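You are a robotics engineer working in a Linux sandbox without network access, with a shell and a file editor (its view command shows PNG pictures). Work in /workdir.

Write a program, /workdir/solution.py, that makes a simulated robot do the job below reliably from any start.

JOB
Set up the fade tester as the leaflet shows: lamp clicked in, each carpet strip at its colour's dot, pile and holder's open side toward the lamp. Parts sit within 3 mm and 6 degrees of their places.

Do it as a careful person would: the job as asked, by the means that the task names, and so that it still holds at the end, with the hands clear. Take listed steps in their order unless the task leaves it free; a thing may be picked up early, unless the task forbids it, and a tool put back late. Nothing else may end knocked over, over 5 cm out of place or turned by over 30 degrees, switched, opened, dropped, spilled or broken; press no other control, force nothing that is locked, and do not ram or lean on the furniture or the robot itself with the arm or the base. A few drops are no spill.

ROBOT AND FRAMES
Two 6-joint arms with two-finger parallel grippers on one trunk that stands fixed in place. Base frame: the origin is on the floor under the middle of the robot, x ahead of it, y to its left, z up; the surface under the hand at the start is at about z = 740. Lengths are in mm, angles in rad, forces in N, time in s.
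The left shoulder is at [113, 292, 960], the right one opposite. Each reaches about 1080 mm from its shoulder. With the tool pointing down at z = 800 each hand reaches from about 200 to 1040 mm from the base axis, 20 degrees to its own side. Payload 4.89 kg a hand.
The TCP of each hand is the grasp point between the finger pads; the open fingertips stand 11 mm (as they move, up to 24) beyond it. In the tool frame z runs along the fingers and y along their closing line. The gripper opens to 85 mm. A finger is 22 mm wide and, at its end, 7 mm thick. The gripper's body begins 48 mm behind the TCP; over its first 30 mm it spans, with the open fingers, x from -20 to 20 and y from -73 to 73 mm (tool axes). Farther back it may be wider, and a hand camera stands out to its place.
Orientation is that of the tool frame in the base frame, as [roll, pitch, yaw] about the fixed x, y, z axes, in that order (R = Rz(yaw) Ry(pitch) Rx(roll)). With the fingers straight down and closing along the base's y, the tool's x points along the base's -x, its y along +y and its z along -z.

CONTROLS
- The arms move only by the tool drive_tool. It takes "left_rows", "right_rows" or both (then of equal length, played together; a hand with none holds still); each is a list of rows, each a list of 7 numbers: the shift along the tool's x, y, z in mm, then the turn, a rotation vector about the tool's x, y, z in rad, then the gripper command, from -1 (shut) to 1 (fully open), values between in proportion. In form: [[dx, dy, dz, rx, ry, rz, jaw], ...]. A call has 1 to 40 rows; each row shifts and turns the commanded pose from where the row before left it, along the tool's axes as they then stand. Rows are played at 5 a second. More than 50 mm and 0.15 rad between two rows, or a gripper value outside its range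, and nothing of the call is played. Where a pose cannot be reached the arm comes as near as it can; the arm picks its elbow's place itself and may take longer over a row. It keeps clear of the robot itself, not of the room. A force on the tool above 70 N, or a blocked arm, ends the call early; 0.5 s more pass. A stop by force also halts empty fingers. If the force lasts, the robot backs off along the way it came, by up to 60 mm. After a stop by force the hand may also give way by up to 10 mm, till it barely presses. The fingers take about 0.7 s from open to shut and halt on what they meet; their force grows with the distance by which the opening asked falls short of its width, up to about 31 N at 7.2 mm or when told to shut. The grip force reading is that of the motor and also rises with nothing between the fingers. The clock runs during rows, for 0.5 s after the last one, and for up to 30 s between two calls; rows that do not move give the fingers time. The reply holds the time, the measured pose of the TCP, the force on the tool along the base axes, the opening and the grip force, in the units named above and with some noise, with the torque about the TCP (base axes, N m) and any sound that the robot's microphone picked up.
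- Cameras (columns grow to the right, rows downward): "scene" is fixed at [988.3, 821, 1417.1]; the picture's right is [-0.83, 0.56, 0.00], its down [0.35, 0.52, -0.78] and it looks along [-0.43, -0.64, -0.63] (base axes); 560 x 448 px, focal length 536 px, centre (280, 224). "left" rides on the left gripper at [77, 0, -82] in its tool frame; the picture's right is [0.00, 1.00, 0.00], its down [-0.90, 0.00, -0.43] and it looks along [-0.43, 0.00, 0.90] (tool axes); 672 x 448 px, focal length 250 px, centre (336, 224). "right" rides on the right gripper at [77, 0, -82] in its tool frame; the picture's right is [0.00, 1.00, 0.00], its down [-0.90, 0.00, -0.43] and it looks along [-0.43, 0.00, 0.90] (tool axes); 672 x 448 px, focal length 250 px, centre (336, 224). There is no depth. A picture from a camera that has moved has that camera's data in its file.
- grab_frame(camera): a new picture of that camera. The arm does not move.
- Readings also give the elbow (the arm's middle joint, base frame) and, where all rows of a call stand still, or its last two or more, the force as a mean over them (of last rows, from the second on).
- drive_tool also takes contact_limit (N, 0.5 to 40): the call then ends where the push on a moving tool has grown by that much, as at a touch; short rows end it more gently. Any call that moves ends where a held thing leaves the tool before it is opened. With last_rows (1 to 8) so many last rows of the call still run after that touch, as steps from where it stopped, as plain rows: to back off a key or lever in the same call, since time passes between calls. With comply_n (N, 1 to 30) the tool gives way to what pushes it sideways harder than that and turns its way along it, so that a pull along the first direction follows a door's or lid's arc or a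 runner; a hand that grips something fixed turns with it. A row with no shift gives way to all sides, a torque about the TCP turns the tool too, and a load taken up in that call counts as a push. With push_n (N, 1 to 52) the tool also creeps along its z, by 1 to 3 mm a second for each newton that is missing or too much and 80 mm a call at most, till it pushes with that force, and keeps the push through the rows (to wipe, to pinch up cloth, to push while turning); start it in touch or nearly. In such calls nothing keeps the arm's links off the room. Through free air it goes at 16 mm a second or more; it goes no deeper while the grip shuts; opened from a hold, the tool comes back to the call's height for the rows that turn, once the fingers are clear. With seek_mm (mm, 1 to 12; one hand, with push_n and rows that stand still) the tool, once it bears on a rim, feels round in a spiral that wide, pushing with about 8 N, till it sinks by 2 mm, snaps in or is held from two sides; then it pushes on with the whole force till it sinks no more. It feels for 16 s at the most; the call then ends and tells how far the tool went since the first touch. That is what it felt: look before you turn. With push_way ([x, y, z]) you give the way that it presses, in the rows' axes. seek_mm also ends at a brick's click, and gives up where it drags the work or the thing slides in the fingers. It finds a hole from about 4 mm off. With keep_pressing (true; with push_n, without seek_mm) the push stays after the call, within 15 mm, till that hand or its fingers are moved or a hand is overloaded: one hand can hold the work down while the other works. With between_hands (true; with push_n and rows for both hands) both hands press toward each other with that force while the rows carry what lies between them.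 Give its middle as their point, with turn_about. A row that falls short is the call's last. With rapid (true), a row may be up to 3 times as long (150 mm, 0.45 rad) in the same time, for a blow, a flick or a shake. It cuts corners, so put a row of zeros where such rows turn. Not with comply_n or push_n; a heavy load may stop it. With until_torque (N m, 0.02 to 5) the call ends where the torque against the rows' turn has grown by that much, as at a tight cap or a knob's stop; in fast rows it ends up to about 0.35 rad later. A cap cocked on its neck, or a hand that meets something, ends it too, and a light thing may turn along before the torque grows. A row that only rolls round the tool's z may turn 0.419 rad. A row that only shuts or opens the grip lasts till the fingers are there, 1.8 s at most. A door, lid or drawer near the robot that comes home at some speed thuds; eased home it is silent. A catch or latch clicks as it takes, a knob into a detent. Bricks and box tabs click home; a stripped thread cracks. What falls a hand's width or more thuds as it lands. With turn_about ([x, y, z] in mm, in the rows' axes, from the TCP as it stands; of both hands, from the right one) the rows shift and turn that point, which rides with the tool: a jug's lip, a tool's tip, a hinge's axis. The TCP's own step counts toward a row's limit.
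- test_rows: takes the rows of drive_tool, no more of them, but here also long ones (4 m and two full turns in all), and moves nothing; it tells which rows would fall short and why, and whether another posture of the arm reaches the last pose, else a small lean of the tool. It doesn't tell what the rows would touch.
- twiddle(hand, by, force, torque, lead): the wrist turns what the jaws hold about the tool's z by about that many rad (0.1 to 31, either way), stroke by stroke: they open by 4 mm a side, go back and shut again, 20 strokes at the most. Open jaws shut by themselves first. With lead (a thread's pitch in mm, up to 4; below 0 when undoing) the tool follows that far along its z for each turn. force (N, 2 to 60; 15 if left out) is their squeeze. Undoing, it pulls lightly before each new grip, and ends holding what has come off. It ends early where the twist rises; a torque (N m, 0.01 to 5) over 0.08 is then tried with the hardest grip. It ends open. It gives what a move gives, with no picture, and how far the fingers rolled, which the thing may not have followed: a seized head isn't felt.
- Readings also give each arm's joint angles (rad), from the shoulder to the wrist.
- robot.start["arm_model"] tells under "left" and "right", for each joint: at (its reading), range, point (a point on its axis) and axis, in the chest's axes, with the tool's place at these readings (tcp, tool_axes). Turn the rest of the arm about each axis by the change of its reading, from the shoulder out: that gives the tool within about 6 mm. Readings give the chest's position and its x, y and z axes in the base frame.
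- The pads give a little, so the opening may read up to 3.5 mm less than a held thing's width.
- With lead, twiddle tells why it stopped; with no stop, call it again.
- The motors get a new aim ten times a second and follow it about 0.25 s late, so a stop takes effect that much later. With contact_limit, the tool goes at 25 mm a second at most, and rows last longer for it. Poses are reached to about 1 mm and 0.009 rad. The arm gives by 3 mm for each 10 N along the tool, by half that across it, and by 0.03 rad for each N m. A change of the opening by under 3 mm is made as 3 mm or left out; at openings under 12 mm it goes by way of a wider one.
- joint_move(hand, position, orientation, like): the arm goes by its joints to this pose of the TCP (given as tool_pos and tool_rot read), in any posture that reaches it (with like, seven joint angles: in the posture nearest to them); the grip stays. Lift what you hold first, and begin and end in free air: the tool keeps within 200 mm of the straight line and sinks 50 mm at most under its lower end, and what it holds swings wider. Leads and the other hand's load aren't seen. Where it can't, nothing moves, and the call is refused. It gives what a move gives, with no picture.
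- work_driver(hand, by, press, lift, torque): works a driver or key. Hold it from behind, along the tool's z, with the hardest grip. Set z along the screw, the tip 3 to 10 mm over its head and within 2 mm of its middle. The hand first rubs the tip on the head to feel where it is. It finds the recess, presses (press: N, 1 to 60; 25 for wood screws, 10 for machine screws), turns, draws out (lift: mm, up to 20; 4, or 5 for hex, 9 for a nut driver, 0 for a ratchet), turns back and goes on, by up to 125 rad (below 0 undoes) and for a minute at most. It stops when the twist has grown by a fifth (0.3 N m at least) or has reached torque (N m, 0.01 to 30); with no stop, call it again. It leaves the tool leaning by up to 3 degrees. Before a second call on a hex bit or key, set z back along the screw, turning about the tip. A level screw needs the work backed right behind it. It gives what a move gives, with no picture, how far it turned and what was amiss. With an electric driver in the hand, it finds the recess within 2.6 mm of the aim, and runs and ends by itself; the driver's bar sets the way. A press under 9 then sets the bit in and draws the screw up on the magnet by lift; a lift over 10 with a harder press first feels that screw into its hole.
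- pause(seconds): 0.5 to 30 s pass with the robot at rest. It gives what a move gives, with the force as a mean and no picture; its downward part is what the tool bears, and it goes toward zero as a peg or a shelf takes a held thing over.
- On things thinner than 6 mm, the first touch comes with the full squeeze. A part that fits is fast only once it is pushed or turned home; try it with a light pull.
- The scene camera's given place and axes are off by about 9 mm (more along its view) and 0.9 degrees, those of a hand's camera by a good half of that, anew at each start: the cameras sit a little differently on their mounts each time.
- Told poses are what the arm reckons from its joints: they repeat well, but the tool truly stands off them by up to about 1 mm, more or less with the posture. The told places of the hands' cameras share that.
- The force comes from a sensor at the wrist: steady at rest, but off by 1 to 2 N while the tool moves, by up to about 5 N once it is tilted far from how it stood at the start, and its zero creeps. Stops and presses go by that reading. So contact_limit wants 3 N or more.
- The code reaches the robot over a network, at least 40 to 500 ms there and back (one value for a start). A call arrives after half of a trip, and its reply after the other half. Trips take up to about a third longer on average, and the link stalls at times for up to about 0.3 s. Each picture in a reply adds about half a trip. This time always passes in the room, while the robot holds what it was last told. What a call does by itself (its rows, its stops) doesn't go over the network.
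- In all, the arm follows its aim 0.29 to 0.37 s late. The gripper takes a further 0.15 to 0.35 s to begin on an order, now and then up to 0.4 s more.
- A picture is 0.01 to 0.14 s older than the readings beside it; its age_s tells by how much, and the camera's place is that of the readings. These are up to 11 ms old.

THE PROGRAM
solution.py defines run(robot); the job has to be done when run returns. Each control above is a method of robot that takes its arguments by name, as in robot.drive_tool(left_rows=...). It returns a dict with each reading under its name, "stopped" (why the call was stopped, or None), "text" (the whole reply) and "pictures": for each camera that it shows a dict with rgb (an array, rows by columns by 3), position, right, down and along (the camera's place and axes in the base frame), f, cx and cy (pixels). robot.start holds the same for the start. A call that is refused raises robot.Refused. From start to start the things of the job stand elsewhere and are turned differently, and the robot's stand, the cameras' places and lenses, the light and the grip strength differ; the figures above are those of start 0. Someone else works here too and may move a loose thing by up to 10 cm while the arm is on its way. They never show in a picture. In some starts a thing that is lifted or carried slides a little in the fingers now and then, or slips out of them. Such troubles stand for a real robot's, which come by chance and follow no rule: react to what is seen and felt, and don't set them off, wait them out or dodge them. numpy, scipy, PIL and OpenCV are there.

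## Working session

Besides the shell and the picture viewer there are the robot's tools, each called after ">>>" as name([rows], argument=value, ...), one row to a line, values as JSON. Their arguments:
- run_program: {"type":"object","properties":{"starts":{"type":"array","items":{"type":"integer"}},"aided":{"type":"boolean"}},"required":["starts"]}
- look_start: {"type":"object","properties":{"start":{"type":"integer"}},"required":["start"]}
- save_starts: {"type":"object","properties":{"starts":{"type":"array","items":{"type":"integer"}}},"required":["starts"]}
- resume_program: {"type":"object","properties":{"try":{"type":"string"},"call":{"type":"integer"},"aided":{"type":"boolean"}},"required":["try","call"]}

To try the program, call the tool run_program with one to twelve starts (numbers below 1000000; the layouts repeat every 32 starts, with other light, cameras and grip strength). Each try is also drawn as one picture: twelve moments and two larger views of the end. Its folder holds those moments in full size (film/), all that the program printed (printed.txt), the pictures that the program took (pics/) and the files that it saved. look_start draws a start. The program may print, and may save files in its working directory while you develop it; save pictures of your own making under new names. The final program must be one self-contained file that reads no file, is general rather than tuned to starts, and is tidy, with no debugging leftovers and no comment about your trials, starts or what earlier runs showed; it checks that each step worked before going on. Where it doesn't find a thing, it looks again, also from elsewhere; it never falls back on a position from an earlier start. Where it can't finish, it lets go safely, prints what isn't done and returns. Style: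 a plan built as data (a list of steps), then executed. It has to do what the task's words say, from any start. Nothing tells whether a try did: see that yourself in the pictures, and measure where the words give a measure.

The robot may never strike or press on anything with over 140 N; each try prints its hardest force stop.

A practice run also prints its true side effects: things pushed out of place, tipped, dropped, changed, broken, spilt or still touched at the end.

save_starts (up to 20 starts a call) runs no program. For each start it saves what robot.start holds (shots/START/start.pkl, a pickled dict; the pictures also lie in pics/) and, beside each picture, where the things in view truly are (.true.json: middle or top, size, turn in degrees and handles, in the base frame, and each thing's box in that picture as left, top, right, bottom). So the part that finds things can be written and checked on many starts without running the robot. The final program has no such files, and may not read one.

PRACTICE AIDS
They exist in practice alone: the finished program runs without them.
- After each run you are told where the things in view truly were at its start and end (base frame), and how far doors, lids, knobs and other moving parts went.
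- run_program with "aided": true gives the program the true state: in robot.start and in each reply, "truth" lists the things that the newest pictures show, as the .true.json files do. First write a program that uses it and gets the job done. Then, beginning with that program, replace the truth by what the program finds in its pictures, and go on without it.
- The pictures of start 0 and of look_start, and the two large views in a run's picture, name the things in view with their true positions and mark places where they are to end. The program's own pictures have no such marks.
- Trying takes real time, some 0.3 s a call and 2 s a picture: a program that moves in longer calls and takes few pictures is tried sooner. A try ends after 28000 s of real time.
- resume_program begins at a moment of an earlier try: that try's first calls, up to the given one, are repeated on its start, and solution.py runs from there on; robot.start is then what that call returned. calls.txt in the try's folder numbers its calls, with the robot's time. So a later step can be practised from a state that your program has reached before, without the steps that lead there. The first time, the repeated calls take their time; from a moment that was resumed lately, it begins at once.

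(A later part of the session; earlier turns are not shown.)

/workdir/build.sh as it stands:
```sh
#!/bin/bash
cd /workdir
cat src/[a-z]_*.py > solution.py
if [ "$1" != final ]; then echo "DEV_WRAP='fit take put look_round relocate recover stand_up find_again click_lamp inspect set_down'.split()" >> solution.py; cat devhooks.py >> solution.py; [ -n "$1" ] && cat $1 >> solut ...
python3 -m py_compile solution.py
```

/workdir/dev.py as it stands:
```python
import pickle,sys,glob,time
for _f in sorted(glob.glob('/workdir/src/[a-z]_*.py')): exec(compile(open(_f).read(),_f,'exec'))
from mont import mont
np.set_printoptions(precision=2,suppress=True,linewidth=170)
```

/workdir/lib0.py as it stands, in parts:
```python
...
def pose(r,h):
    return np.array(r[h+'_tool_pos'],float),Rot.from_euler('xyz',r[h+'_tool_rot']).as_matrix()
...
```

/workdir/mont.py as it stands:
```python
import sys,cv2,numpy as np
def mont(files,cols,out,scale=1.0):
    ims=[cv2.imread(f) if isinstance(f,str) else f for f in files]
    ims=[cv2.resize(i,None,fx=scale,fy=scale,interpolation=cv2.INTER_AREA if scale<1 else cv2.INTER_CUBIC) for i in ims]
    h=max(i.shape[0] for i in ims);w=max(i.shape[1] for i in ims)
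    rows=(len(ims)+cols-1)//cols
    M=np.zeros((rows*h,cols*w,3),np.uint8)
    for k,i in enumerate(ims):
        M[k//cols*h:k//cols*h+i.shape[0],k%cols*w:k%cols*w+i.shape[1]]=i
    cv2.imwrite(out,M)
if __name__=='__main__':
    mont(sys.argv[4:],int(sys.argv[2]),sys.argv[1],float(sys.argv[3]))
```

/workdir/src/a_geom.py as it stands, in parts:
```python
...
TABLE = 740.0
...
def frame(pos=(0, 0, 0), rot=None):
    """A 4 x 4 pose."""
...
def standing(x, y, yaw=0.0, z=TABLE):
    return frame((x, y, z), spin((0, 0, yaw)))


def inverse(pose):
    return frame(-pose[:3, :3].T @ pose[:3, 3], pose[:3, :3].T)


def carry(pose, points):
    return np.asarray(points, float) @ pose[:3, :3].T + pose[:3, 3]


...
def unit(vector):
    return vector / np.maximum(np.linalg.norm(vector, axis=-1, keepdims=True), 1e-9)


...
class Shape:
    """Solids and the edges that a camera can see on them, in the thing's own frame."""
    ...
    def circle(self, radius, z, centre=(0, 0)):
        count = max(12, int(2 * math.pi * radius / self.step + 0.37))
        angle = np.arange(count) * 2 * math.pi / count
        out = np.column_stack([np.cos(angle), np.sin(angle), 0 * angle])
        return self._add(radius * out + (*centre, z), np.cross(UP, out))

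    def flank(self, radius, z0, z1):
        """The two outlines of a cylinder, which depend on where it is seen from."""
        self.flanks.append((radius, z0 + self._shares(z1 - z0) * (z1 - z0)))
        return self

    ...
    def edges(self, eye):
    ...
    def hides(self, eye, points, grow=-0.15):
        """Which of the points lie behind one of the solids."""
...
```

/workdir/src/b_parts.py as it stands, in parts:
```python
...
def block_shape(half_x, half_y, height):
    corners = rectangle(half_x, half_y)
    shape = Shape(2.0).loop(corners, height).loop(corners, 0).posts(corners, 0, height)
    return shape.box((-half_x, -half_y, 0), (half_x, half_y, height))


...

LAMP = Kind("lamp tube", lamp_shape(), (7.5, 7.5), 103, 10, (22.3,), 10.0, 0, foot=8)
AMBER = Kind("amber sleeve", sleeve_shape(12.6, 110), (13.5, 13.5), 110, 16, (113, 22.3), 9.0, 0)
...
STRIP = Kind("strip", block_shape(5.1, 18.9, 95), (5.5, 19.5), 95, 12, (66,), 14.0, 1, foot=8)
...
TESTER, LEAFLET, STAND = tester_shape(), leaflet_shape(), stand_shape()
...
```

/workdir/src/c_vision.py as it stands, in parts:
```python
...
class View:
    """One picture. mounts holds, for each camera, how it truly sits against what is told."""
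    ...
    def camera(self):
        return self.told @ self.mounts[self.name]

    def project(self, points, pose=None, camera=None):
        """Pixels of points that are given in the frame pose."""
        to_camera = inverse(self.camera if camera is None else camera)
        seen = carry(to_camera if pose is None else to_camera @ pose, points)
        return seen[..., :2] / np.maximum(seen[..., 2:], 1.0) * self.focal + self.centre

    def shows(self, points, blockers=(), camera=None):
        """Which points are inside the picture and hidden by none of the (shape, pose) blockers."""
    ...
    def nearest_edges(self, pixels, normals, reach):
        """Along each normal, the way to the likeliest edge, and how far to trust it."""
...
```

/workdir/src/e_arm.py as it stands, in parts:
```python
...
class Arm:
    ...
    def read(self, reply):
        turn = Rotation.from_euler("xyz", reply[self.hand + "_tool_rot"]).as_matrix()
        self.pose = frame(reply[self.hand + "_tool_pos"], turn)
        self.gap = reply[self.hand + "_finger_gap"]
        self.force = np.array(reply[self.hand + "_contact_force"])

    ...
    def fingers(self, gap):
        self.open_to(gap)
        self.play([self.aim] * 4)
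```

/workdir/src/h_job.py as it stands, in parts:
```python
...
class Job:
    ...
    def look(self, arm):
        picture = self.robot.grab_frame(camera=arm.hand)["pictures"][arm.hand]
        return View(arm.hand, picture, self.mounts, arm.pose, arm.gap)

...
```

View /workdir/runs/007_start0/film.png

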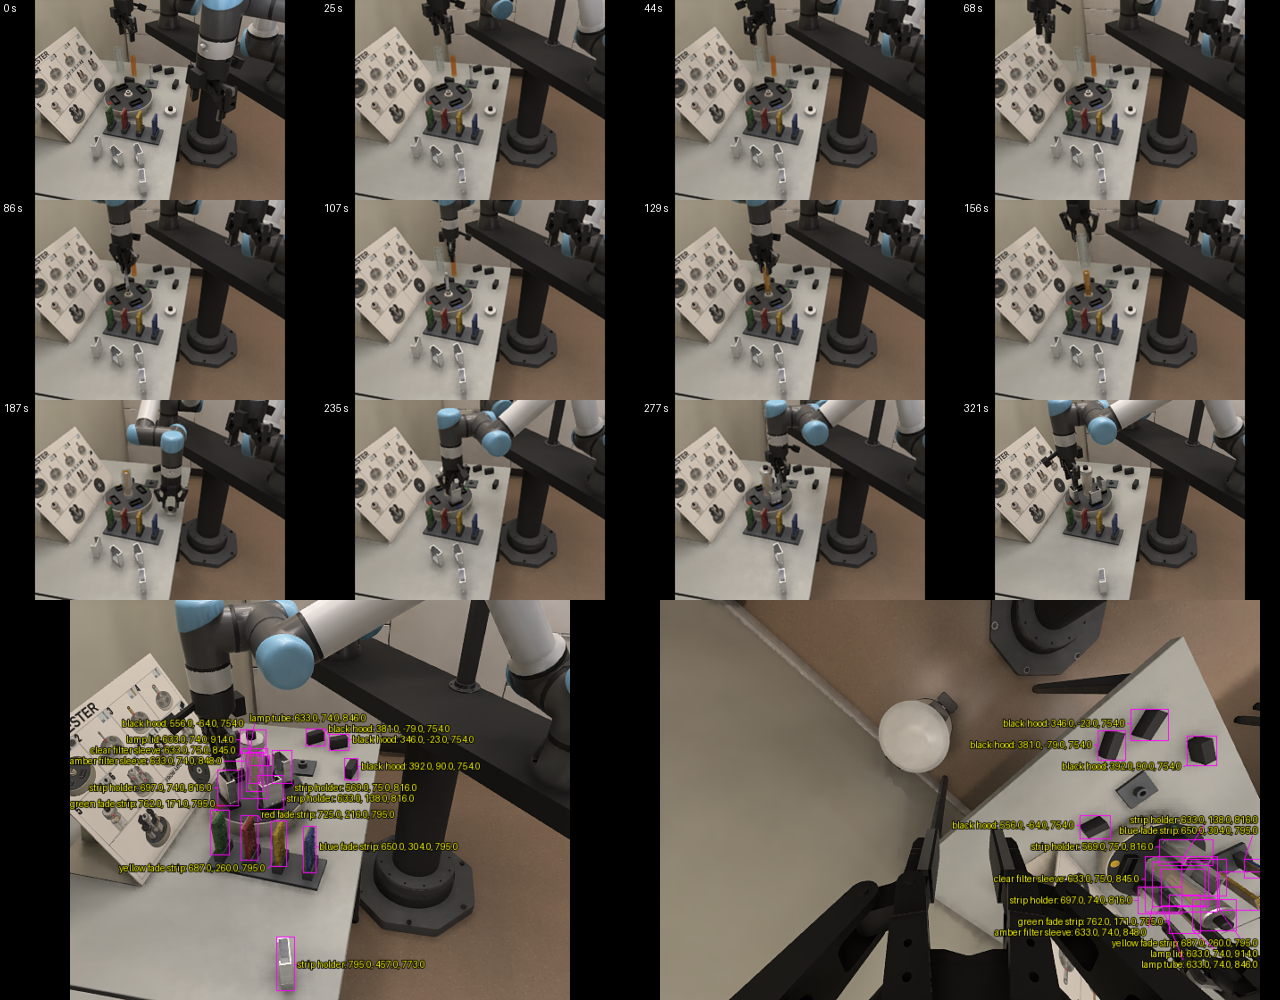

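```bash
cd /workdir && ls runs/007_start0 runs/007_start0/pics | head -30; cat > ov.py <<'E'
import sys,pickle,glob,cv2,numpy as np
from mont import mont
run=glob.glob(f'/workdir/runs/{int(sys.argv[1]):03d}_*')[0] if sys.argv[1].isdigit() else sys.argv[1]
R=pickle.load(open(run+'/rec.pkl','rb'))['rec']
F=[f for f in sorted(glob.glob(run+'/pics/*.png')) if '/000_' not in f]
F=F[len(F)-len(R):]
sc=float(sys.argv[2]);ims=[]
for a in sys.argv[3:]:
    raw=a.endswith('r');i=int(a.rstrip('r'));im=cv2.resize(cv2.imread(F[i]),None,fx=sc,fy=sc,interpolation=cv2.INTER_CUBIC if sc>1 else cv2.INTER_AREA)
    for k,(by,px) in enumerate([] if raw else R[i].get('fits',[])):
        for p in (px+.5)*sc-.5: cv2.circle(im,(int(p[0]*8),int(p[1]*8)),5,[(0,255,0),(0,0,255),(255,255,0),(255,0,255)][k%4],-1,cv2.LINE_AA,3)
    cv2.putText(im,f"{i} {R[i]['by']}",(4,14),0,.5,(0,255,255),1);ims.append(im)
mont(ims,max(1,min(len(ims),int(1400/(672*sc)))),'/workdir/view/ov.png')
E
python3 ov.py 7 1 32 33 35 36
```

```text
runs/007_start0:
calls.txt
film
film.png
log.txt
pics
printed.txt
rec.pkl
solution.py

runs/007_start0/pics:
000_left.json
000_left.png
000_right.json
000_right.png
000_scene.json
000_scene.png
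005_left.json
005_left.png
008_left.json
008_left.png
010_left.json
010_left.png
014_left.json
014_left.png
016_left.json
016_left.png
019_left.json
019_left.png
021_left.json
```

View /workdir/view/ov.png

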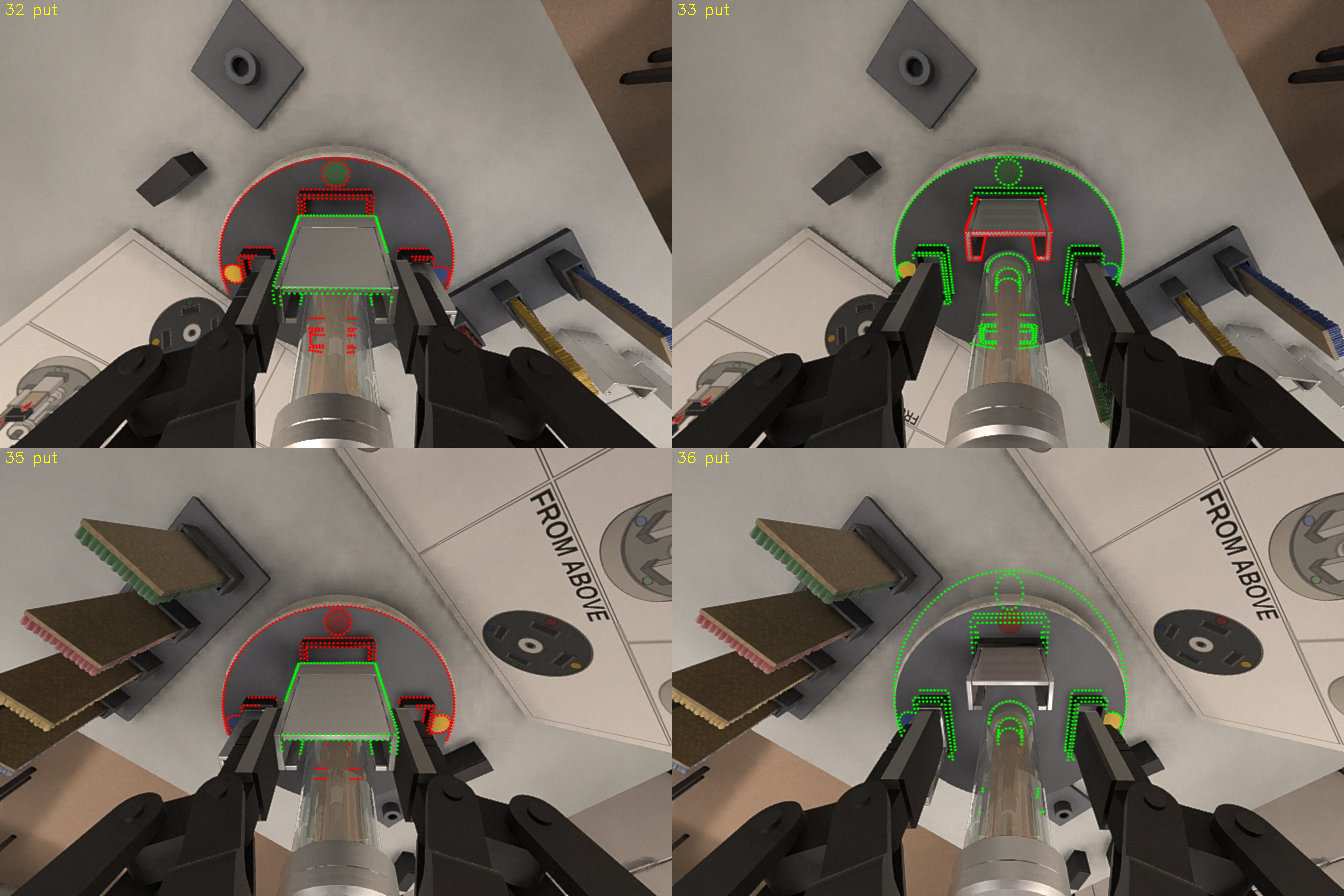

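```bash
cd /workdir && tail -18 runs/007_start0/calls.txt | cut -c1-260; python3 - <<'E'
from dev import *
import json
R=pickle.load(open('runs/007_start0/rec.pkl','rb'))['rec']
F=[f for f in sorted(glob.glob('runs/007_start0/pics/*.json')) if '/000_' not in f]
for i in (32,33,35,36):
    t=R[i]['tool'];print(i,t[:3,3],t[:3,0],t[:3,2],open(F[i]).read()[:600].replace('\n','').replace('  ',''))
E
```

```text
156 287.5 s drive_tool
157 287.6 s grab_frame
158 292.2 s drive_tool
159 292.3 s grab_frame
160 293.7 s drive_tool
161 295.4 s drive_tool
162 297.4 s drive_tool
163 299.5 s drive_tool
164 307.9 s drive_tool
165 308.0 s grab_frame
166 309.5 s drive_tool
167 310.6 s drive_tool
168 311.7 s drive_tool
169 313.8 s drive_tool
170 316.1 s drive_tool
171 318.5 s drive_tool
172 320.5 s drive_tool
173 320.6 s grab_frame
32 [569.6  75.7 893.2] [-1. -0.  0.] [ 0. -0. -1.] {"position": [492.8, 76.9, 974.7], "right": [-0.0034, 1.0, -0.0036], "down": [0.9024, 0.0046, 0.431], "along": [0.431, -0.0018, -0.9024], "f": 249.9, "cx": 336.0, "cy": 224.0, "age_s": 0.083}
33 [568.7  74.8 897.7] [-1. -0. -0.] [ 0.  0. -1.] {"position": [491.8, 75.3, 979.0], "right": [-0.0036, 1.0, 0.0025], "down": [0.9007, 0.0021, 0.4344], "along": [0.4344, 0.0038, -0.9007], "f": 249.9, "cx": 336.0, "cy": 224.0, "age_s": 0.088}
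35 [698.  75. 894.] [ 1. -0.  0.] [ 0.  0. -1.] {"position": [775.3, 75.7, 975.7], "right": [-0.0006, -1.0, 0.0004], "down": [-0.9032, 0.0008, 0.4293], "along": [-0.4293, -0.0001, -0.9032], "f": 249.9, "cx": 336.0, "cy": 224.0, "age_s": 0.093}
36 [697.8  74.6 895.9] [ 1. -0.  0.] [ 0.  0. -1.] {"position": [774.9, 75.5, 977.5], "right": [-0.0011, -1.0, -0.001], "down": [-0.9028, 0.0006, 0.4301], "along": [-0.4301, 0.0013, -0.9028], "f": 249.9, "cx": 336.0, "cy": 224.0, "age_s": 0.099}
```

```bash
cd /workdir && python3 - <<'E'
import pickle,numpy as np
R=pickle.load(open('runs/007_start0/rec.pkl','rb'))['rec']
for i in (14,24,30,33,35,36):
    t=R[i]['state']['tester'][:3,:3];print(i,np.abs(t@t.T-np.eye(3)).max())
p='src/a_geom.py';s=open(p).read()
s=s.replace('''    return frame(-pose[:3, :3].T @ pose[:3, 3], pose[:3, :3].T)''','''    return np.linalg.inv(pose)''')
open(p,'w').write(s)
p='src/b_parts.py';s=open(p).read()
s=s.replace("(22.3,), 10.0, 0, foot=8","(22.3,), 10.8, 0, foot=8")
open(p,'w').write(s)
E
./build.sh
```

```text
14 2.220446049250313e-16
24 1.17871978844164e-09
30 7.733617706229268e-06
33 0.0006266167019162161
35 0.005653729277008024
36 0.05204912449788601
```

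>>> run_program(starts=[0], aided=true)

```text
start 0: the program ran to its end; ended at 263 s after 143 calls; force stops 0; side effects: none; picture: runs/008_start0/film.png
truly, at the start (base frame, mm): strip holder middle [795.0, 457.0, 773.0], turned 64.0 degrees; red fade strip middle [725.0, 216.0, 795.0], turned -140.0 degrees; black hood middle [381.0, -79.0, 754.0], turned -4.0 degrees; strip holder middle [754.0, 364.0, 773.0], turned 80.0 degrees; blue fade strip middle [650.0, 304.0, 795.0], turned -140.0 degrees; black hood middle [346.0, -23.0, 754.0], turned 163.0 degrees; strip holder middle [816.0, 329.0, 773.0], turned 101.0 degrees; green fade strip middle [762.0, 171.0, 795.0], turned -140.0 degrees; black hood middle [556.0, -64.0, 754.0], turned -55.0 degrees; strip holder middle [856.0, 256.0, 773.0], turned 48.0 degrees; yellow fade strip middle [687.0, 260.0, 795.0], turned -140.0 degrees; black hood middle [392.0, 90.0, 754.0], turned -146.0 degrees; amber filter sleeve middle [503.0, -111.0, 795.0], turned -146.0 degrees; clear filter sleeve middle [535.0, -202.0, 802.0], turned 27.0 degrees; lamp lid middle [523.0, 228.0, 756.0], turned -12.0 degrees; lamp tube middle [476.0, 8.0, 800.0], turned -134.0 degrees
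truly, at the end (base frame, mm): strip holder middle [795.0, 457.0, 773.0], turned 64.0 degrees; red fade strip middle [725.0, 216.0, 795.0], turned -140.0 degrees; black hood middle [381.0, -79.0, 754.0], turned -4.0 degrees; strip holder middle [754.0, 364.0, 773.0], turned 80.0 degrees; blue fade strip middle [650.0, 304.0, 795.0], turned -140.0 degrees; black hood middle [346.0, -23.0, 754.0], turned 163.0 degrees; strip holder middle [815.0, 329.0, 773.0], turned 101.0 degrees; green fade strip middle [762.0, 171.0, 795.0], turned -140.0 degrees; black hood middle [556.0, -64.0, 754.0], turned -55.0 degrees; strip holder middle [633.0, 139.0, 816.0], turned 0.0 degrees; yellow fade strip middle [687.0, 260.0, 795.0], turned -140.0 degrees; black hood middle [392.0, 90.0, 754.0], turned -146.0 degrees; amber filter sleeve middle [633.0, 74.0, 848.0], turned -87.0 degrees; clear filter sleeve middle [633.0, 74.0, 845.0], turned 45.0 degrees; lamp lid middle [633.0, 74.0, 914.0], turned -45.0 degrees; lamp tube middle [633.0, 74.0, 846.0], turned -135.0 degrees
EXC    ~~~~~~~~^^^^^^^^^^^^^^^^^^^^^^^^^^^^^^^^^^^^^^^^^^^^^^^^^^^^^^^^^^^^^^^^^^^^^^^^^^^^^^^^^^^^^^^^^^^^^^^^^^
  File "solution.py", line 704, in move
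    raise Trouble(stopped)
<run_path>.Trouble: stopped in row 4 (left hand): the held thing left the tool; the commanded pose is now the measured one
```

```bash
cd /workdir && cut -c1-170 runs/008_start0/log.txt | sed -n 17,120p | grep -v sight_tester; tail -8 runs/008_start0/calls.txt
```

```text
  68.5 take right lamp tube grasp(w15 c0.0)
  73.3 look 14 right take
  73.3    fit sight_standing d [ 0.2   0.35  0.13 -0.   -0.   -0.  ] at [474.67   7.04 748.13] ev 0.40 183
  77.7    feel [ -0.  -0. -24.] 5 free [474.5   7.1 856.3] F [-0.2 -0.3  0. ] gap 35.2
  81.8 put right None [ 0.   0.  10.8]
  84.1 look 15 right put
  84.1    fit sight_held d [-0.16 -0.31 -0.16  0.04 -0.08  0.  ] at [632.31  72.87 833.99] ev 0.45 139
  91.0    feel [-0.  -0.  -8.9] 4 free [ 0.19  0.65 17.81] F [ 0.  -0.6 -0.2] gap 14.8
  93.2    feel [ -0.  -0. -11.] 6 touch [ 0.24  0.65 11.41] F [-0.3 -0.1  0.6] gap 14.8
  97.5    TEXT heard: snap
  97.5    feel [ -0.  -0. -12.] 25 free [ 1.09  0.54 10.02] F [-2.2 -3.9 21.3] gap 14.8
 101.8 look 16 right put
 101.8    fit put d [ 0.47  0.03  0.95 -0.04 -0.   -0.  ] at [632.52  73.46 794.59] ev 0.40 178
 101.8 fit amber sleeve None
 101.8 take right amber sleeve grasp(w27 c0.0)
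 105.3 look 17 right take
 105.3    fit sight_standing d [ 0.4   0.26 -0.02  0.   -0.    0.  ] at [ 502.14 -111.58  739.98] ev 0.47 172
 108.8    feel [ -0.  -0. -30.] 5 free [ 502.4 -111.6  848.8] F [-0.4  0.3  0. ] gap 47.2
 113.2 put right None [0. 0. 9.]
 116.8 look 18 right put
 116.8    fit sight_held d [ 0.57  0.33  0.07 -0.17  0.12 -0.  ] at [631.11  73.1  924.91] ev 0.38 141
 123.8    feel [-0.  -0.  -8.9] 4 free [ -0.01   0.97 108.1 ] F [-0.3  0.2 -0.5] gap 26.8
 129.5    feel [ -0.   -0.  -73.8] 6 free [-0.61  0.17 33.1 ] F [-0.2  0.2 -0.2] gap 26.8
 129.5 look 19 right put
 129.5    fit sight_held d [ 0.35  0.04 -0.06 -0.04  0.06 -0.  ] at [630.96  73.13 816.38] ev 0.41 137
 132.8    feel [-0.  -0.  -8.1] 4 free [-0.56  0.13 17.26] F [ 0.3  0.7 -0.7] gap 26.8
 135.4    feel [ -0.   -0.  -12.3] 6 touch [-0.16  0.14  9.66] F [-0.1  0.8  0. ] gap 26.8
 139.2 look 20 right put
 139.2    fit put d [ 0.02 -0.42  0.33  0.11 -0.06  0.  ] at [631.43  73.59 793.47] ev 0.41 160
 139.2 fit clear sleeve None
 139.2 take right clear sleeve grasp(w44 c0.0)
 142.9 look 21 right take
 142.9    fit sight_standing d [-0.09 -0.22  0.33 -0.    0.   -0.  ] at [ 533.04 -202.64  740.33] ev 0.52 238
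 149.5    feel [ -0.  -0. -30.] 5 free [ 533.5 -203.5  862.4] F [-0.2  0.3  0. ] gap 64.0
 153.9 put right None [0. 0. 0.]
 157.8 look 22 right put
 157.8    fit sight_held d [ 0.51 -0.3   0.08 -0.03  0.16 -0.  ] at [632.3   72.78 929.45] ev 0.30 206
 165.0    feel [-0.  -0.  -9.7] 4 free [  0.1    0.66 113.84] F [ 0.   0.1 -0.7] gap 44.5
 171.9    feel [ -0.   -0.  -92.8] 6 free [ 0.    0.56 20.64] F [-0.2  0.  -0.9] gap 44.5
 171.9 look 23 right put
 171.9    fit sight_held d [ 0.29 -0.74  0.05 -0.14  0.1  -0.01] at [631.75  73.05 803.9 ] ev 0.32 195
 177.5    feel [-0.  -0.  -8.4] 4 free [-0.49 -0.45  4.25] F [ 0.1 -0.4 -1.4] gap 44.5
 179.6    feel [-0.  -0.  -8.2] 6 touch [-0.36 -0.45 -0.36] F [-0.3 -0.3  0.2] gap 44.5
 183.4 look 24 right put
 183.4    fit put d [-0.05  0.25  2.11  0.25  0.4   0.  ] at [631.48  72.19 785.18] ev 0.40 230
 183.4 fit lamp lid None
 183.4 take right lamp lid grasp(w20 c0.0)
 187.2 look 25 right take
 187.2    fit sight_standing d [-0.31 -0.05  0.21 -0.   -0.   -0.  ] at [521.94 226.55 740.21] ev 0.47 265
 193.6    feel [ -0.   -0.  -15.5] 5 free [522.7 226.5 785.5] F [-0.2 -0.3 -0.2] gap 39.5
 197.8 put right None [  0.   0. 115.]
 201.6 look 26 right put
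 201.6    fit sight_held d [-0.13 -0.6  -0.02  0.04  0.04 -0.  ] at [631.6   72.08 936.73] ev 0.42 181
 201.6    fit aim_for d [-0.27  0.23  0.01  0.01  0.11 -0.  ] at [632.02  72.32 784.96] ev 0.40 186
 205.4    feel [-0.  -0.  -9.4] 4 free [ -0.68  -0.42 119.43] F [-0.4 -0.1 -0.2] gap 20.0
 207.7    feel [-0.  -0.  -8.4] 6 touch [ -0.69  -0.28 114.83] F [0.2 0.1 0.3] gap 20.0
 211.5 look 27 right put
 211.5    fit put d [ 0.07  0.07  0.16 -0.01 -0.01 -0.  ] at [631.34  72.51 898.25] ev 0.51 265
 211.5 fit holder None
 211.5 take left holder grasp(w46 c0.0)
 222.1 look 28 left take
 222.1    fit sight_standing d [-0.58  0.14 -0.07  0.    0.    0.25] at [856.26 256.92 739.93] ev 0.40 208
 226.6    feel [ -0.  -0. -23.] 5 free [855.9 256.8 809.6] F [ 0.3 -0.2 -0.7] gap 66.5
 230.8 put left 1 [ 0.   64.05  0.  ]
 234.8 look 29 left put
 234.8    fit sight_held d [ 0.63 -0.03  0.3  -0.09 -0.   -0.12] at [632.19 138.09 823.03] ev 0.47 127
 241.9    feel [-0.  -0.  -9.3] 4 free [ 0.36 64.66  7.25] F [ 0.5  0.2 -0.4] gap 46.5
 244.4    feel [ -0.   -0.  -11.3] 6 touch [ 0.36 64.56 -0.95] F [0.2 0.8 0.8] gap 46.5
 248.2 look 30 left put
 248.2    fit put d [-0.55 -0.1  -0.28  0.05 -0.11  0.1 ] at [634.11 139.91 782.48] ev 0.44 173
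 248.2 fit holder None
 248.2 take left holder grasp(w46 c0.0)
 253.7 look 31 left take
 253.7    fit sight_standing d [-0.19  0.2  -0.07 -0.    0.   -0.01] at [817.01 330.01 739.93] ev 0.37 208
 257.0    feel [ -0.  -0. -23.] 5 free [817.4 330.1 809.9] F [ 0.6  0.  -0.3] gap 65.5
 261.3 put left 2 [-64.05   0.     0.  ]
 262.7    STOPPED stopped in row 4 (left hand): the held thing left the tool; the commanded pose is now the measured one
 262.7 TROUBLE in put stopped in row 4 (left hand): the held thing left the tool; the commanded pose is now the measured one
 262.7 TROUBLE in fit stopped in row 4 (left hand): the held thing left the tool; the commanded pose is now the measured one
Traceback (most recent call last):
  File "solution.py", line 1239, in run
    try:_run(robot)
        ~~~~^^^^^^^
  File "solution.py", line 1170, in run
    job.fit(*step)
    ~~~~~~~^^^^^^^
  File "solution.py", line 1221, in g
    try:return f(self,*a,**k)
               ~^^^^^^^^^^^^^
  File "solution.py", line 1159, in fit
    self.put(arm, slot, seat)
    ~~~~~~~~^^^^^^^^^^^^^^^^^
136 248.3 s grab_frame
137 253.7 s drive_tool
138 253.8 s grab_frame
139 255.2 s drive_tool
140 257.0 s drive_tool
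141 259.1 s drive_tool
142 261.3 s drive_tool
143 262.7 s drive_tool
```

```bash
cd /workdir && cat > x_retry.py <<'E'

_fit0=Job.fit
def _fit1(self,*a):
    for k in range(3):
        try:return _fit0(self,*a)
        except Trouble as e:
            arm=self.working
            if 'left the tool' in str(e):
                arm.held=None;arm.fingers(85);self.look(arm)
            else: raise
Job.fit=_fit1
E
./build.sh x_retry.py
```

```text
(no output)
```

>>> run_program(starts=[0], aided=true)

```text
start 0: the program ran to its end; ended at 296 s after 160 calls; force stops 0; side effects: none; picture: runs/009_start0/film.png
truly, at the start (base frame, mm): strip holder middle [795.0, 457.0, 773.0], turned 64.0 degrees; red fade strip middle [725.0, 216.0, 795.0], turned -140.0 degrees; black hood middle [381.0, -79.0, 754.0], turned -4.0 degrees; strip holder middle [754.0, 364.0, 773.0], turned 80.0 degrees; blue fade strip middle [650.0, 304.0, 795.0], turned -140.0 degrees; black hood middle [346.0, -23.0, 754.0], turned 163.0 degrees; strip holder middle [816.0, 329.0, 773.0], turned 101.0 degrees; green fade strip middle [762.0, 171.0, 795.0], turned -140.0 degrees; black hood middle [556.0, -64.0, 754.0], turned -55.0 degrees; strip holder middle [856.0, 256.0, 773.0], turned 48.0 degrees; yellow fade strip middle [687.0, 260.0, 795.0], turned -140.0 degrees; black hood middle [392.0, 90.0, 754.0], turned -146.0 degrees; amber filter sleeve middle [503.0, -111.0, 795.0], turned -146.0 degrees; clear filter sleeve middle [535.0, -202.0, 802.0], turned 27.0 degrees; lamp lid middle [523.0, 228.0, 756.0], turned -12.0 degrees; lamp tube middle [476.0, 8.0, 800.0], turned -134.0 degrees
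truly, at the end (base frame, mm): strip holder middle [795.0, 457.0, 773.0], turned 64.0 degrees; red fade strip middle [725.0, 216.0, 795.0], turned -140.0 degrees; black hood middle [381.0, -79.0, 754.0], turned -4.0 degrees; strip holder middle [751.0, 349.0, 773.0], turned 70.0 degrees; blue fade strip middle [650.0, 304.0, 795.0], turned -140.0 degrees; black hood middle [346.0, -23.0, 754.0], turned 163.0 degrees; strip holder middle [569.0, 74.0, 816.0], turned 90.0 degrees; green fade strip middle [762.0, 171.0, 795.0], turned -140.0 degrees; black hood middle [556.0, -64.0, 754.0], turned -55.0 degrees; strip holder middle [633.0, 139.0, 816.0], turned 0.0 degrees; yellow fade strip middle [687.0, 260.0, 795.0], turned -140.0 degrees; black hood middle [392.0, 90.0, 754.0], turned -146.0 degrees; amber filter sleeve middle [633.0, 74.0, 848.0], turned -90.0 degrees; clear filter sleeve middle [633.0, 75.0, 845.0], turned 46.0 degrees; lamp lid middle [633.0, 74.0, 914.0], turned -45.0 degrees; lamp tube middle [633.0, 74.0, 846.0], turned -135.0 degrees
EXC e(arm, part, grasp)
    ~~~~~~~~~^^^^^^^^^^^^^^^^^^
  File "solution.py", line 1221, in g
    try:return f(self,*a,**k)
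               ~^^^^^^^^^^^^^
  File "solution.py", line 1084, in take
    raise Trouble(f"the {part.name} is not where it was")
<run_path>.Trouble: the holder is not where it was
```

```bash
cd /workdir; cut -c1-170 runs/009_start0/log.txt | grep -v sight_tester | awk '/fit holder/{f=1} f' | grep -v ' look '
```

```text
 204.3 fit holder None
 204.3 take left holder grasp(w46 c0.0)
 215.1    fit sight_standing d [-0.05 -0.43 -0.18  0.    0.    0.67] at [856.99 257.03 739.82] ev 0.42 208
 221.8    feel [ -0.  -0. -23.] 5 free [857.  257.2 809.5] F [0.7 1.  1.5] gap 66.5
 226.1 put left 1 [ 0.   64.05  0.  ]
 230.0    fit sight_held d [ 0.29  0.66  0.04 -0.12  0.02 -0.09] at [632.77 137.83 823.18] ev 0.47 127
 237.1    feel [-0.  -0.  -9.3] 4 free [-0.11 64.21  6.23] F [ 0.1 -0.4 -1. ] gap 46.5
 239.6    feel [ -0.   -0.  -10.2] 6 touch [ 0.13 64.35 -1.16] F [ 0.6 -0.1  0.8] gap 46.5
 243.5    fit put d [ 0.01  0.03 -0.3   0.09 -0.02 -0.14] at [633.87 139.75 782.47] ev 0.46 172
 243.5 fit holder None
 243.5 take left holder grasp(w46 c0.0)
 248.9    fit sight_standing d [-0.25 -0.17  0.09  0.   -0.   -0.02] at [817.01 330.39 740.09] ev 0.40 208
 252.2    feel [ -0.  -0. -23.] 5 free [817.3 330.4 809.5] F [-0.1  0.2  0.5] gap 65.5
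 256.4 put left 2 [-64.05   0.     0.  ]
 262.2    fit sight_held d [ 0.23  1.12  0.06 -0.08 -0.03  0.1 ] at [570.55  75.89 823.43] ev 0.51 138
 269.2    feel [-0. -0. -9.] 4 free [-64.36  -0.09   7.06] F [ 0.7  0.3 -1.1] gap 46.5
 271.6    feel [ -0.   -0.  -11.1] 6 touch [-64.06  -0.15  -0.54] F [-0.2 -0.3  1.1] gap 46.5
 275.5    fit put d [-0.44 -0.01 -0.78  0.04 -0.07  0.16] at [569.92  75.42 782.42] ev 0.48 173
 275.5 fit holder None
 275.5 take left holder grasp(w46 c0.0)
 280.2    fit sight_standing d [ 0.4   0.03 -0.02 -0.    0.    0.25] at [754.93 365.83 739.98] ev 0.41 208
 284.6    feel [ -0.  -0. -23.] 5 free [754.8 365.8 809. ] F [ 0.7 -0.1  0.5] gap 65.5
 288.6 put left 0 [64.05  0.    0.  ]
 291.3    STOPPED stopped in row 9 (left hand): the held thing left the tool; the commanded pose is now the measured one
 291.3    TEXT heard: thud
 291.3 TROUBLE in put stopped in row 9 (left hand): the held thing left the tool; the commanded pose is now the measured one
 291.3 TROUBLE in fit stopped in row 9 (left hand): the held thing left the tool; the commanded pose is now the measured one
 293.8 fit holder None
 293.8 take left holder grasp(w46 c0.0)
 295.8    fit sight_standing d [-0.2  -0.36  0.02 -0.    0.   -1.85] at [755.02 365.16 740.  ] ev 0.03 208
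 295.8 TROUBLE in take the holder is not where it was
 295.8 TROUBLE in fit the holder is not where it was
Traceback (most recent call last):
  File "solution.py", line 1239, in run
    try:_run(robot)
        ~~~~^^^^^^^
  File "solution.py", line 1170, in run
    job.fit(*step)
    ~~~~~~~^^^^^^^
  File "solution.py", line 1247, in _fit1
    try:return _fit0(self,*a)
               ~~~~~^^^^^^^^^
  File "solution.py", line 1221, in g
    try:return f(self,*a,**k)
               ~^^^^^^^^^^^^^
  File "solution.py", line 1158, in fit
    self.take(arm, part, grasp)
    ~~~~~~~~~^^^^^^^^^^^^^^^^^^
  File "solution.py", line 1221, in g
    try:return f(self,*a,**k)
               ~^^^^^^^^^^^^^
  File "solution.py", line 1084, in take
    raise Trouble(f"the {part.name} is not where it was")
<run_path>.Trouble: the holder is not where it was
 295.8 END cpu 6.435257785 pics 37 calls 123
```

```bash
cd /workdir
python3 ov.py 8 0.52 0 1 2 3 4 5 6 7 8 9 10 11 12 13
```

```text
(no output)
```

View /workdir/view/ov.png

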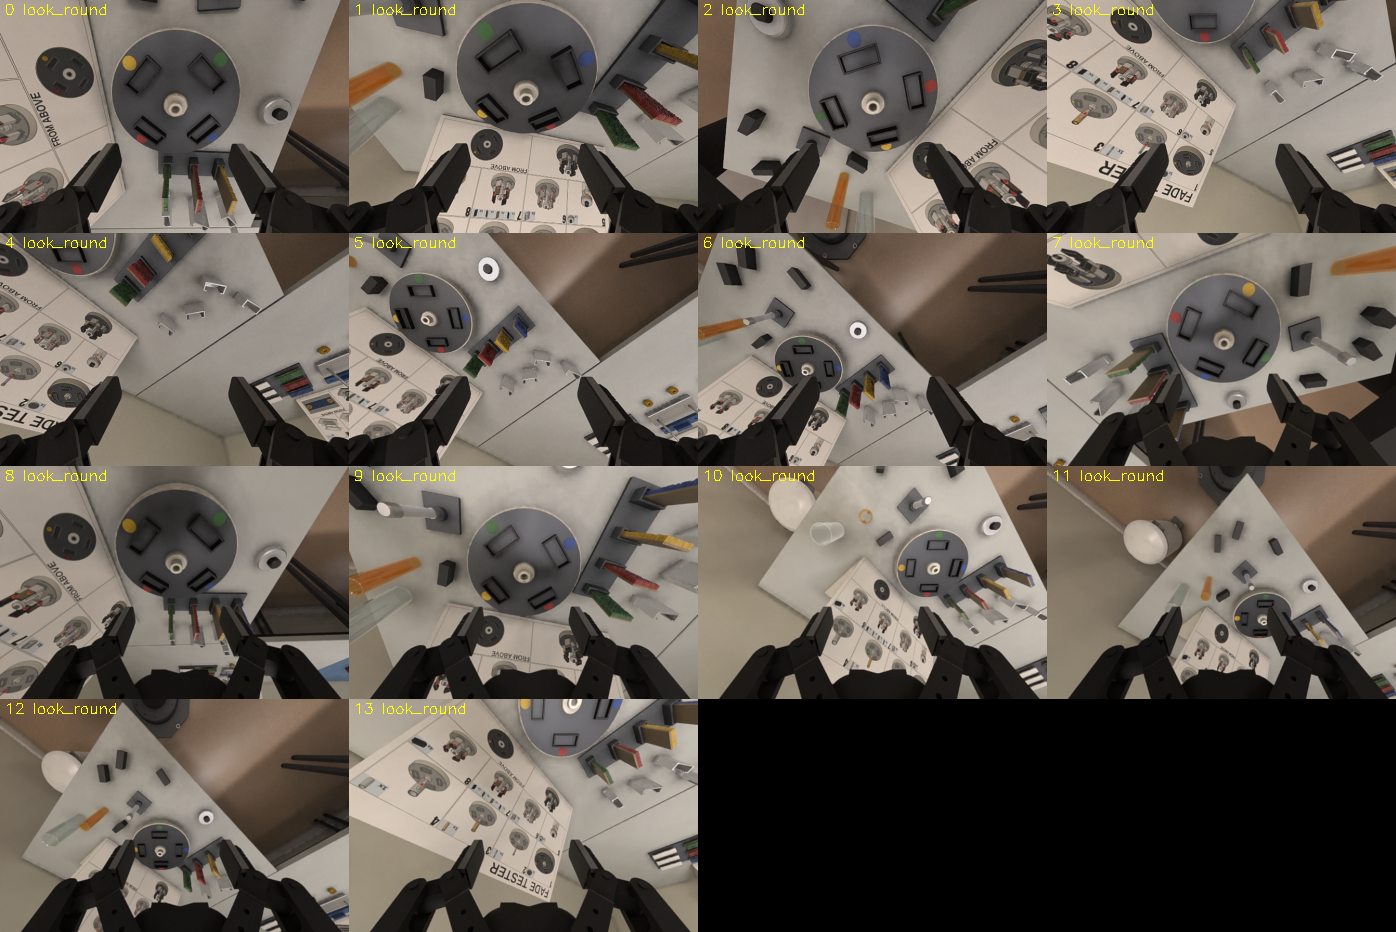

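```bash
cd /workdir && cat > ovz.py <<'E'
import sys,pickle,glob,cv2,numpy as np
from mont import mont
# ovz.py RUN idx[:fit] ... zoomed crop around a fit; shows raw and overlay
run=glob.glob(f'/workdir/runs/{int(sys.argv[1]):03d}_*')[0]
R=pickle.load(open(run+'/rec.pkl','rb'))['rec']
F=[f for f in sorted(glob.glob(run+'/pics/*.png')) if '/000_' not in f];F=F[len(F)-len(R):]
ims=[]
for a in sys.argv[2:]:
    i,k=(list(map(int,a.split(':')))+[0])[:2];px=R[i]['fits'][k][1];c=(px.min(0)+px.max(0))/2;h=max(np.ptp(px,axis=0).max()/2+14,40);sc=225/h
    M=np.array([[sc,0,225-sc*c[0]],[0,sc,225-sc*c[1]]]);im=cv2.warpAffine(cv2.imread(F[i]),M,(450,450),flags=cv2.INTER_CUBIC)
    im=(255*(im/255.)**0.75).astype(np.uint8)
    for p in px@M[:,:2].T+M[:,2]: cv2.circle(im,(int(p[0]*8),int(p[1]*8)),7,(0,255,0),-1,cv2.LINE_AA,3)
    cv2.putText(im,a,(4,14),0,.5,(0,255,255),1);ims.append(im)
mont(ims,3,'/workdir/view/ov.png')
E
python3 ovz.py 8 14 15 17 19 21 23
```

```text
(no output)
```

View /workdir/view/ov.png

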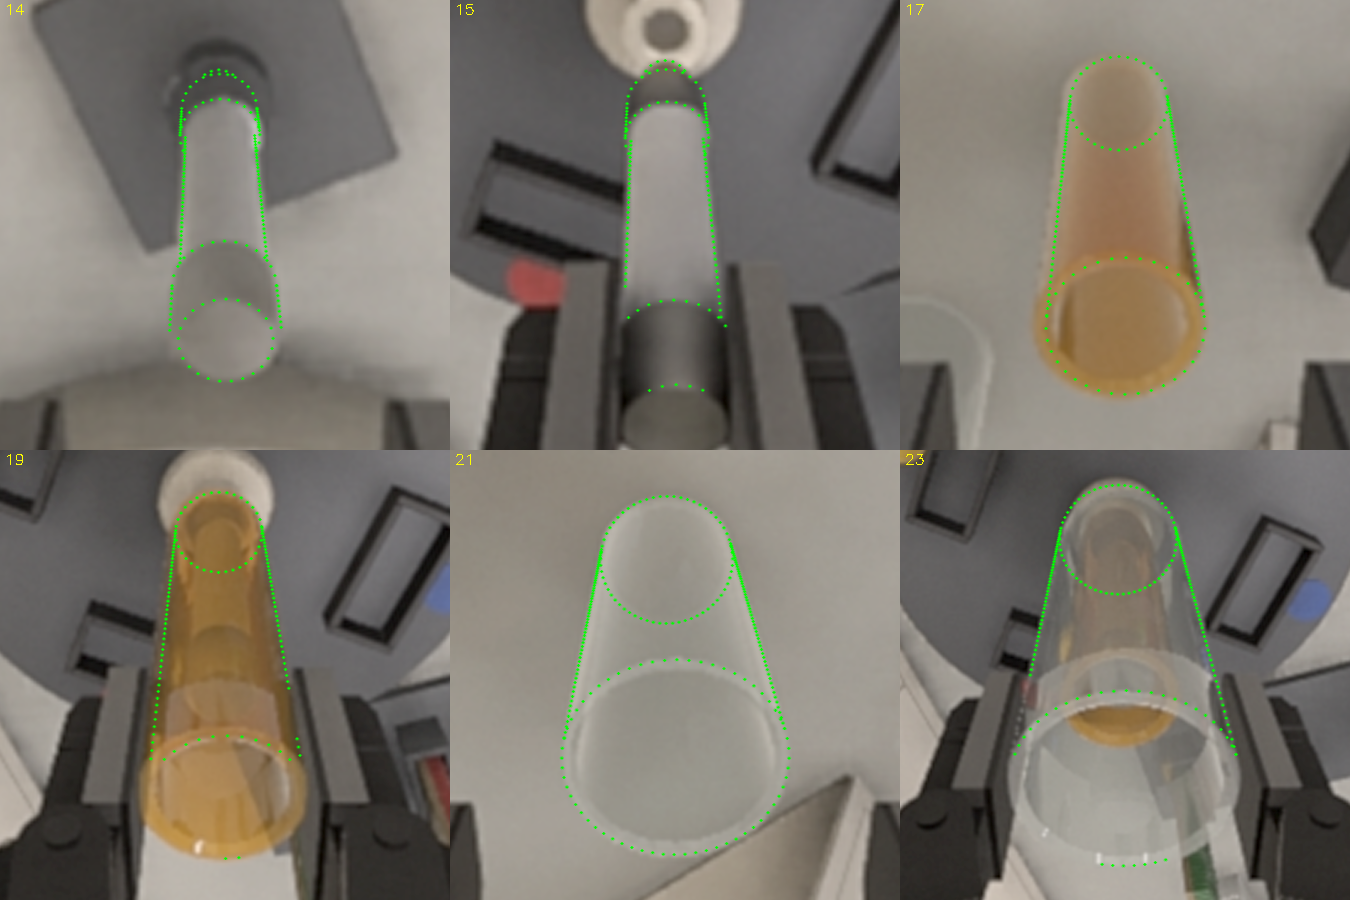

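```bash
cd /workdir && cat > rl.py <<'E'
from dev import *
import json
def load_run(n):
    run=glob.glob(f'/workdir/runs/{int(n):03d}_*')[0]
    D=pickle.load(open(run+'/rec.pkl','rb'));R=D['rec']
    F=[f for f in sorted(glob.glob(run+'/pics/*.png')) if '/000_' not in f];F=F[len(F)-len(R):]
    M=D['end']['mounts']
    def view(i):
        p=json.load(open(F[i][:-3]+'json'));p['rgb']=cv2.imread(F[i])[...,::-1]
        v=View(R[i]['hand'],p,M,R[i]['tool'],R[i]['gap']);v.rgb=p['rgb'];v.index=i
        if 'told' in R[i]:v.told=R[i]['told']
        return v
    return D,R,view
def dimfit(views,mk,p0,spread,pose_of,reaches=(3,2,1.5,1.2,1.0),blockers=()):
    "mk(p)->Shape, pose_of(p)->pose; p dict"
    keys=list(p0);x=np.array([p0[k] for k in keys],float);x0=x.copy();sp=np.array([spread.get(k,1.) for k in keys]);D=lambda x:dict(zip(keys,x))
    for reach in reaches:
        J=[];m=[];w=[]
        sh=mk(D(x));pose=pose_of(D(x));alts=[(mk(D(x+1e-4*s)),pose_of(D(x+1e-4*s))) for s in np.diag(sp)]
        for v in views:
            eye=carry(inverse(pose),v.camera[:3,3]);P,T=sh.edges(eye);keep=~sh.hides(eye,P);keep[keep]=v.shows(carry(pose,P[keep]),blockers)
            if keep.sum()<8:continue
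            px=v.project(P[keep],pose);n=unit(v.project((P+T)[keep],pose)-px)[:,::-1]*(1,-1);way,tr=v.nearest_edges(px,n,reach)
            J.append(np.array([1e4*((v.project(s.edges(carry(inverse(q),v.camera[:3,3]))[0][keep],q)-px)*n).sum(1) for s,q in alts]).T);m.append(way);w.append(tr)
        J=np.vstack(J);m=np.concatenate(m);tr=np.concatenate(w);st=np.zeros(len(x))
        for _ in range(5):
            w=tr/(1+((m-J@st)/(0.4*reach))**2)**2;st=np.linalg.solve(J.T@(J*w[:,None])+np.eye(len(x)),J.T@(w*m)-(x-x0)/sp)
        x=x+st*sp
    return {k:round(float(v),3) for k,v in D(x).items()}
def zoom(v,shape,pose,size=450,blockers=(),draw=True):
    px=v.edges(shape,pose,blockers)[2]
    if not len(px):return np.zeros((size,size,3),np.uint8)
    c=(px.min(0)+px.max(0))/2;h=max(np.ptp(px,axis=0).max()/2+12,30);sc=size/2/h
    M=np.array([[sc,0,size/2-sc*c[0]],[0,sc,size/2-sc*c[1]]]);im=cv2.warpAffine(v.rgb[...,::-1].copy(),M,(size,size),flags=cv2.INTER_CUBIC);im=(255*(im/255.)**0.7).astype(np.uint8)
    for p in (px@M[:,:2].T+M[:,2]) if draw else []: cv2.circle(im,(int(p[0]*8),int(p[1]*8)),6,(0,255,0),-1,cv2.LINE_AA,3)
    cv2.putText(im,str(v.index),(4,14),0,.5,(0,255,255),1);return im
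E
cat > t11.py <<'E'
from rl import *
for n in (7,8,9):
    D,R,view=load_run(n)
    def sl(p):return Shape(2.2).circle(p['r'],p['h']).circle(p['ri'],p['h']).circle(p['r'],0).flank(p['r'],0,p['h'])
    po=lambda p:standing(p['x'],p['y'])
    print(dimfit([view(i) for i in (7,9,10,14,17)],sl,dict(x=502,y=-112,r=13.5,ri=11,h=110),{},po))
    print(dimfit([view(i) for i in (7,9,10,17,21)],sl,dict(x=533,y=-203,r=22,ri=19.3,h=125),{},po))
    def hd(p):return block_shape(p['a'],p['b'],p['h'])
    py=lambda p:standing(p['x'],p['y'],p['yaw'],TABLE+p.get('z',0))
    print(dimfit([view(i) for i in (7,9,10,14,17,21)],hd,dict(x=555,y=-65,yaw=np.radians(35),a=9,b=23,h=28.5),dict(yaw=.1),py))
ims=[];v=view(7);v9=view(9);v29=view(29);v35=view(35);v0=view(1)
S=standing(761,170,np.radians(-50),748)
for vv in (v0,v9,v35,v29):ims.append(zoom(vv,STRIP.shape,S))
for vv in (view(16),view(33)):ims.append(zoom(vv,STAND,standing(475,7,np.radians(-134))))
mont(ims,3,'view/ov.png')
E
python3 t11.py
```

```text
{'x': 500.994, 'y': -112.36, 'r': 13.366, 'ri': 10.402, 'h': 109.871}
{'x': 534.093, 'y': -202.936, 'r': 22.02, 'ri': 19.243, 'h': 124.148}
{'x': 555.154, 'y': -65.468, 'yaw': 0.608, 'a': 8.775, 'b': 22.853, 'h': 28.671}
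{'x': 501.198, 'y': -112.246, 'r': 13.333, 'ri': 10.503, 'h': 109.899}
{'x': 533.563, 'y': -202.597, 'r': 21.906, 'ri': 19.166, 'h': 124.871}
{'x': 555.102, 'y': -65.402, 'yaw': 0.609, 'a': 8.858, 'b': 22.803, 'h': 28.854}
{'x': 501.792, 'y': -111.85, 'r': 12.633, 'ri': 10.571, 'h': 109.645}
{'x': 533.861, 'y': -202.761, 'r': 22.002, 'ri': 19.237, 'h': 124.727}
{'x': 555.059, 'y': -65.394, 'yaw': 0.609, 'a': 8.8, 'b': 22.849, 'h': 28.787}
```

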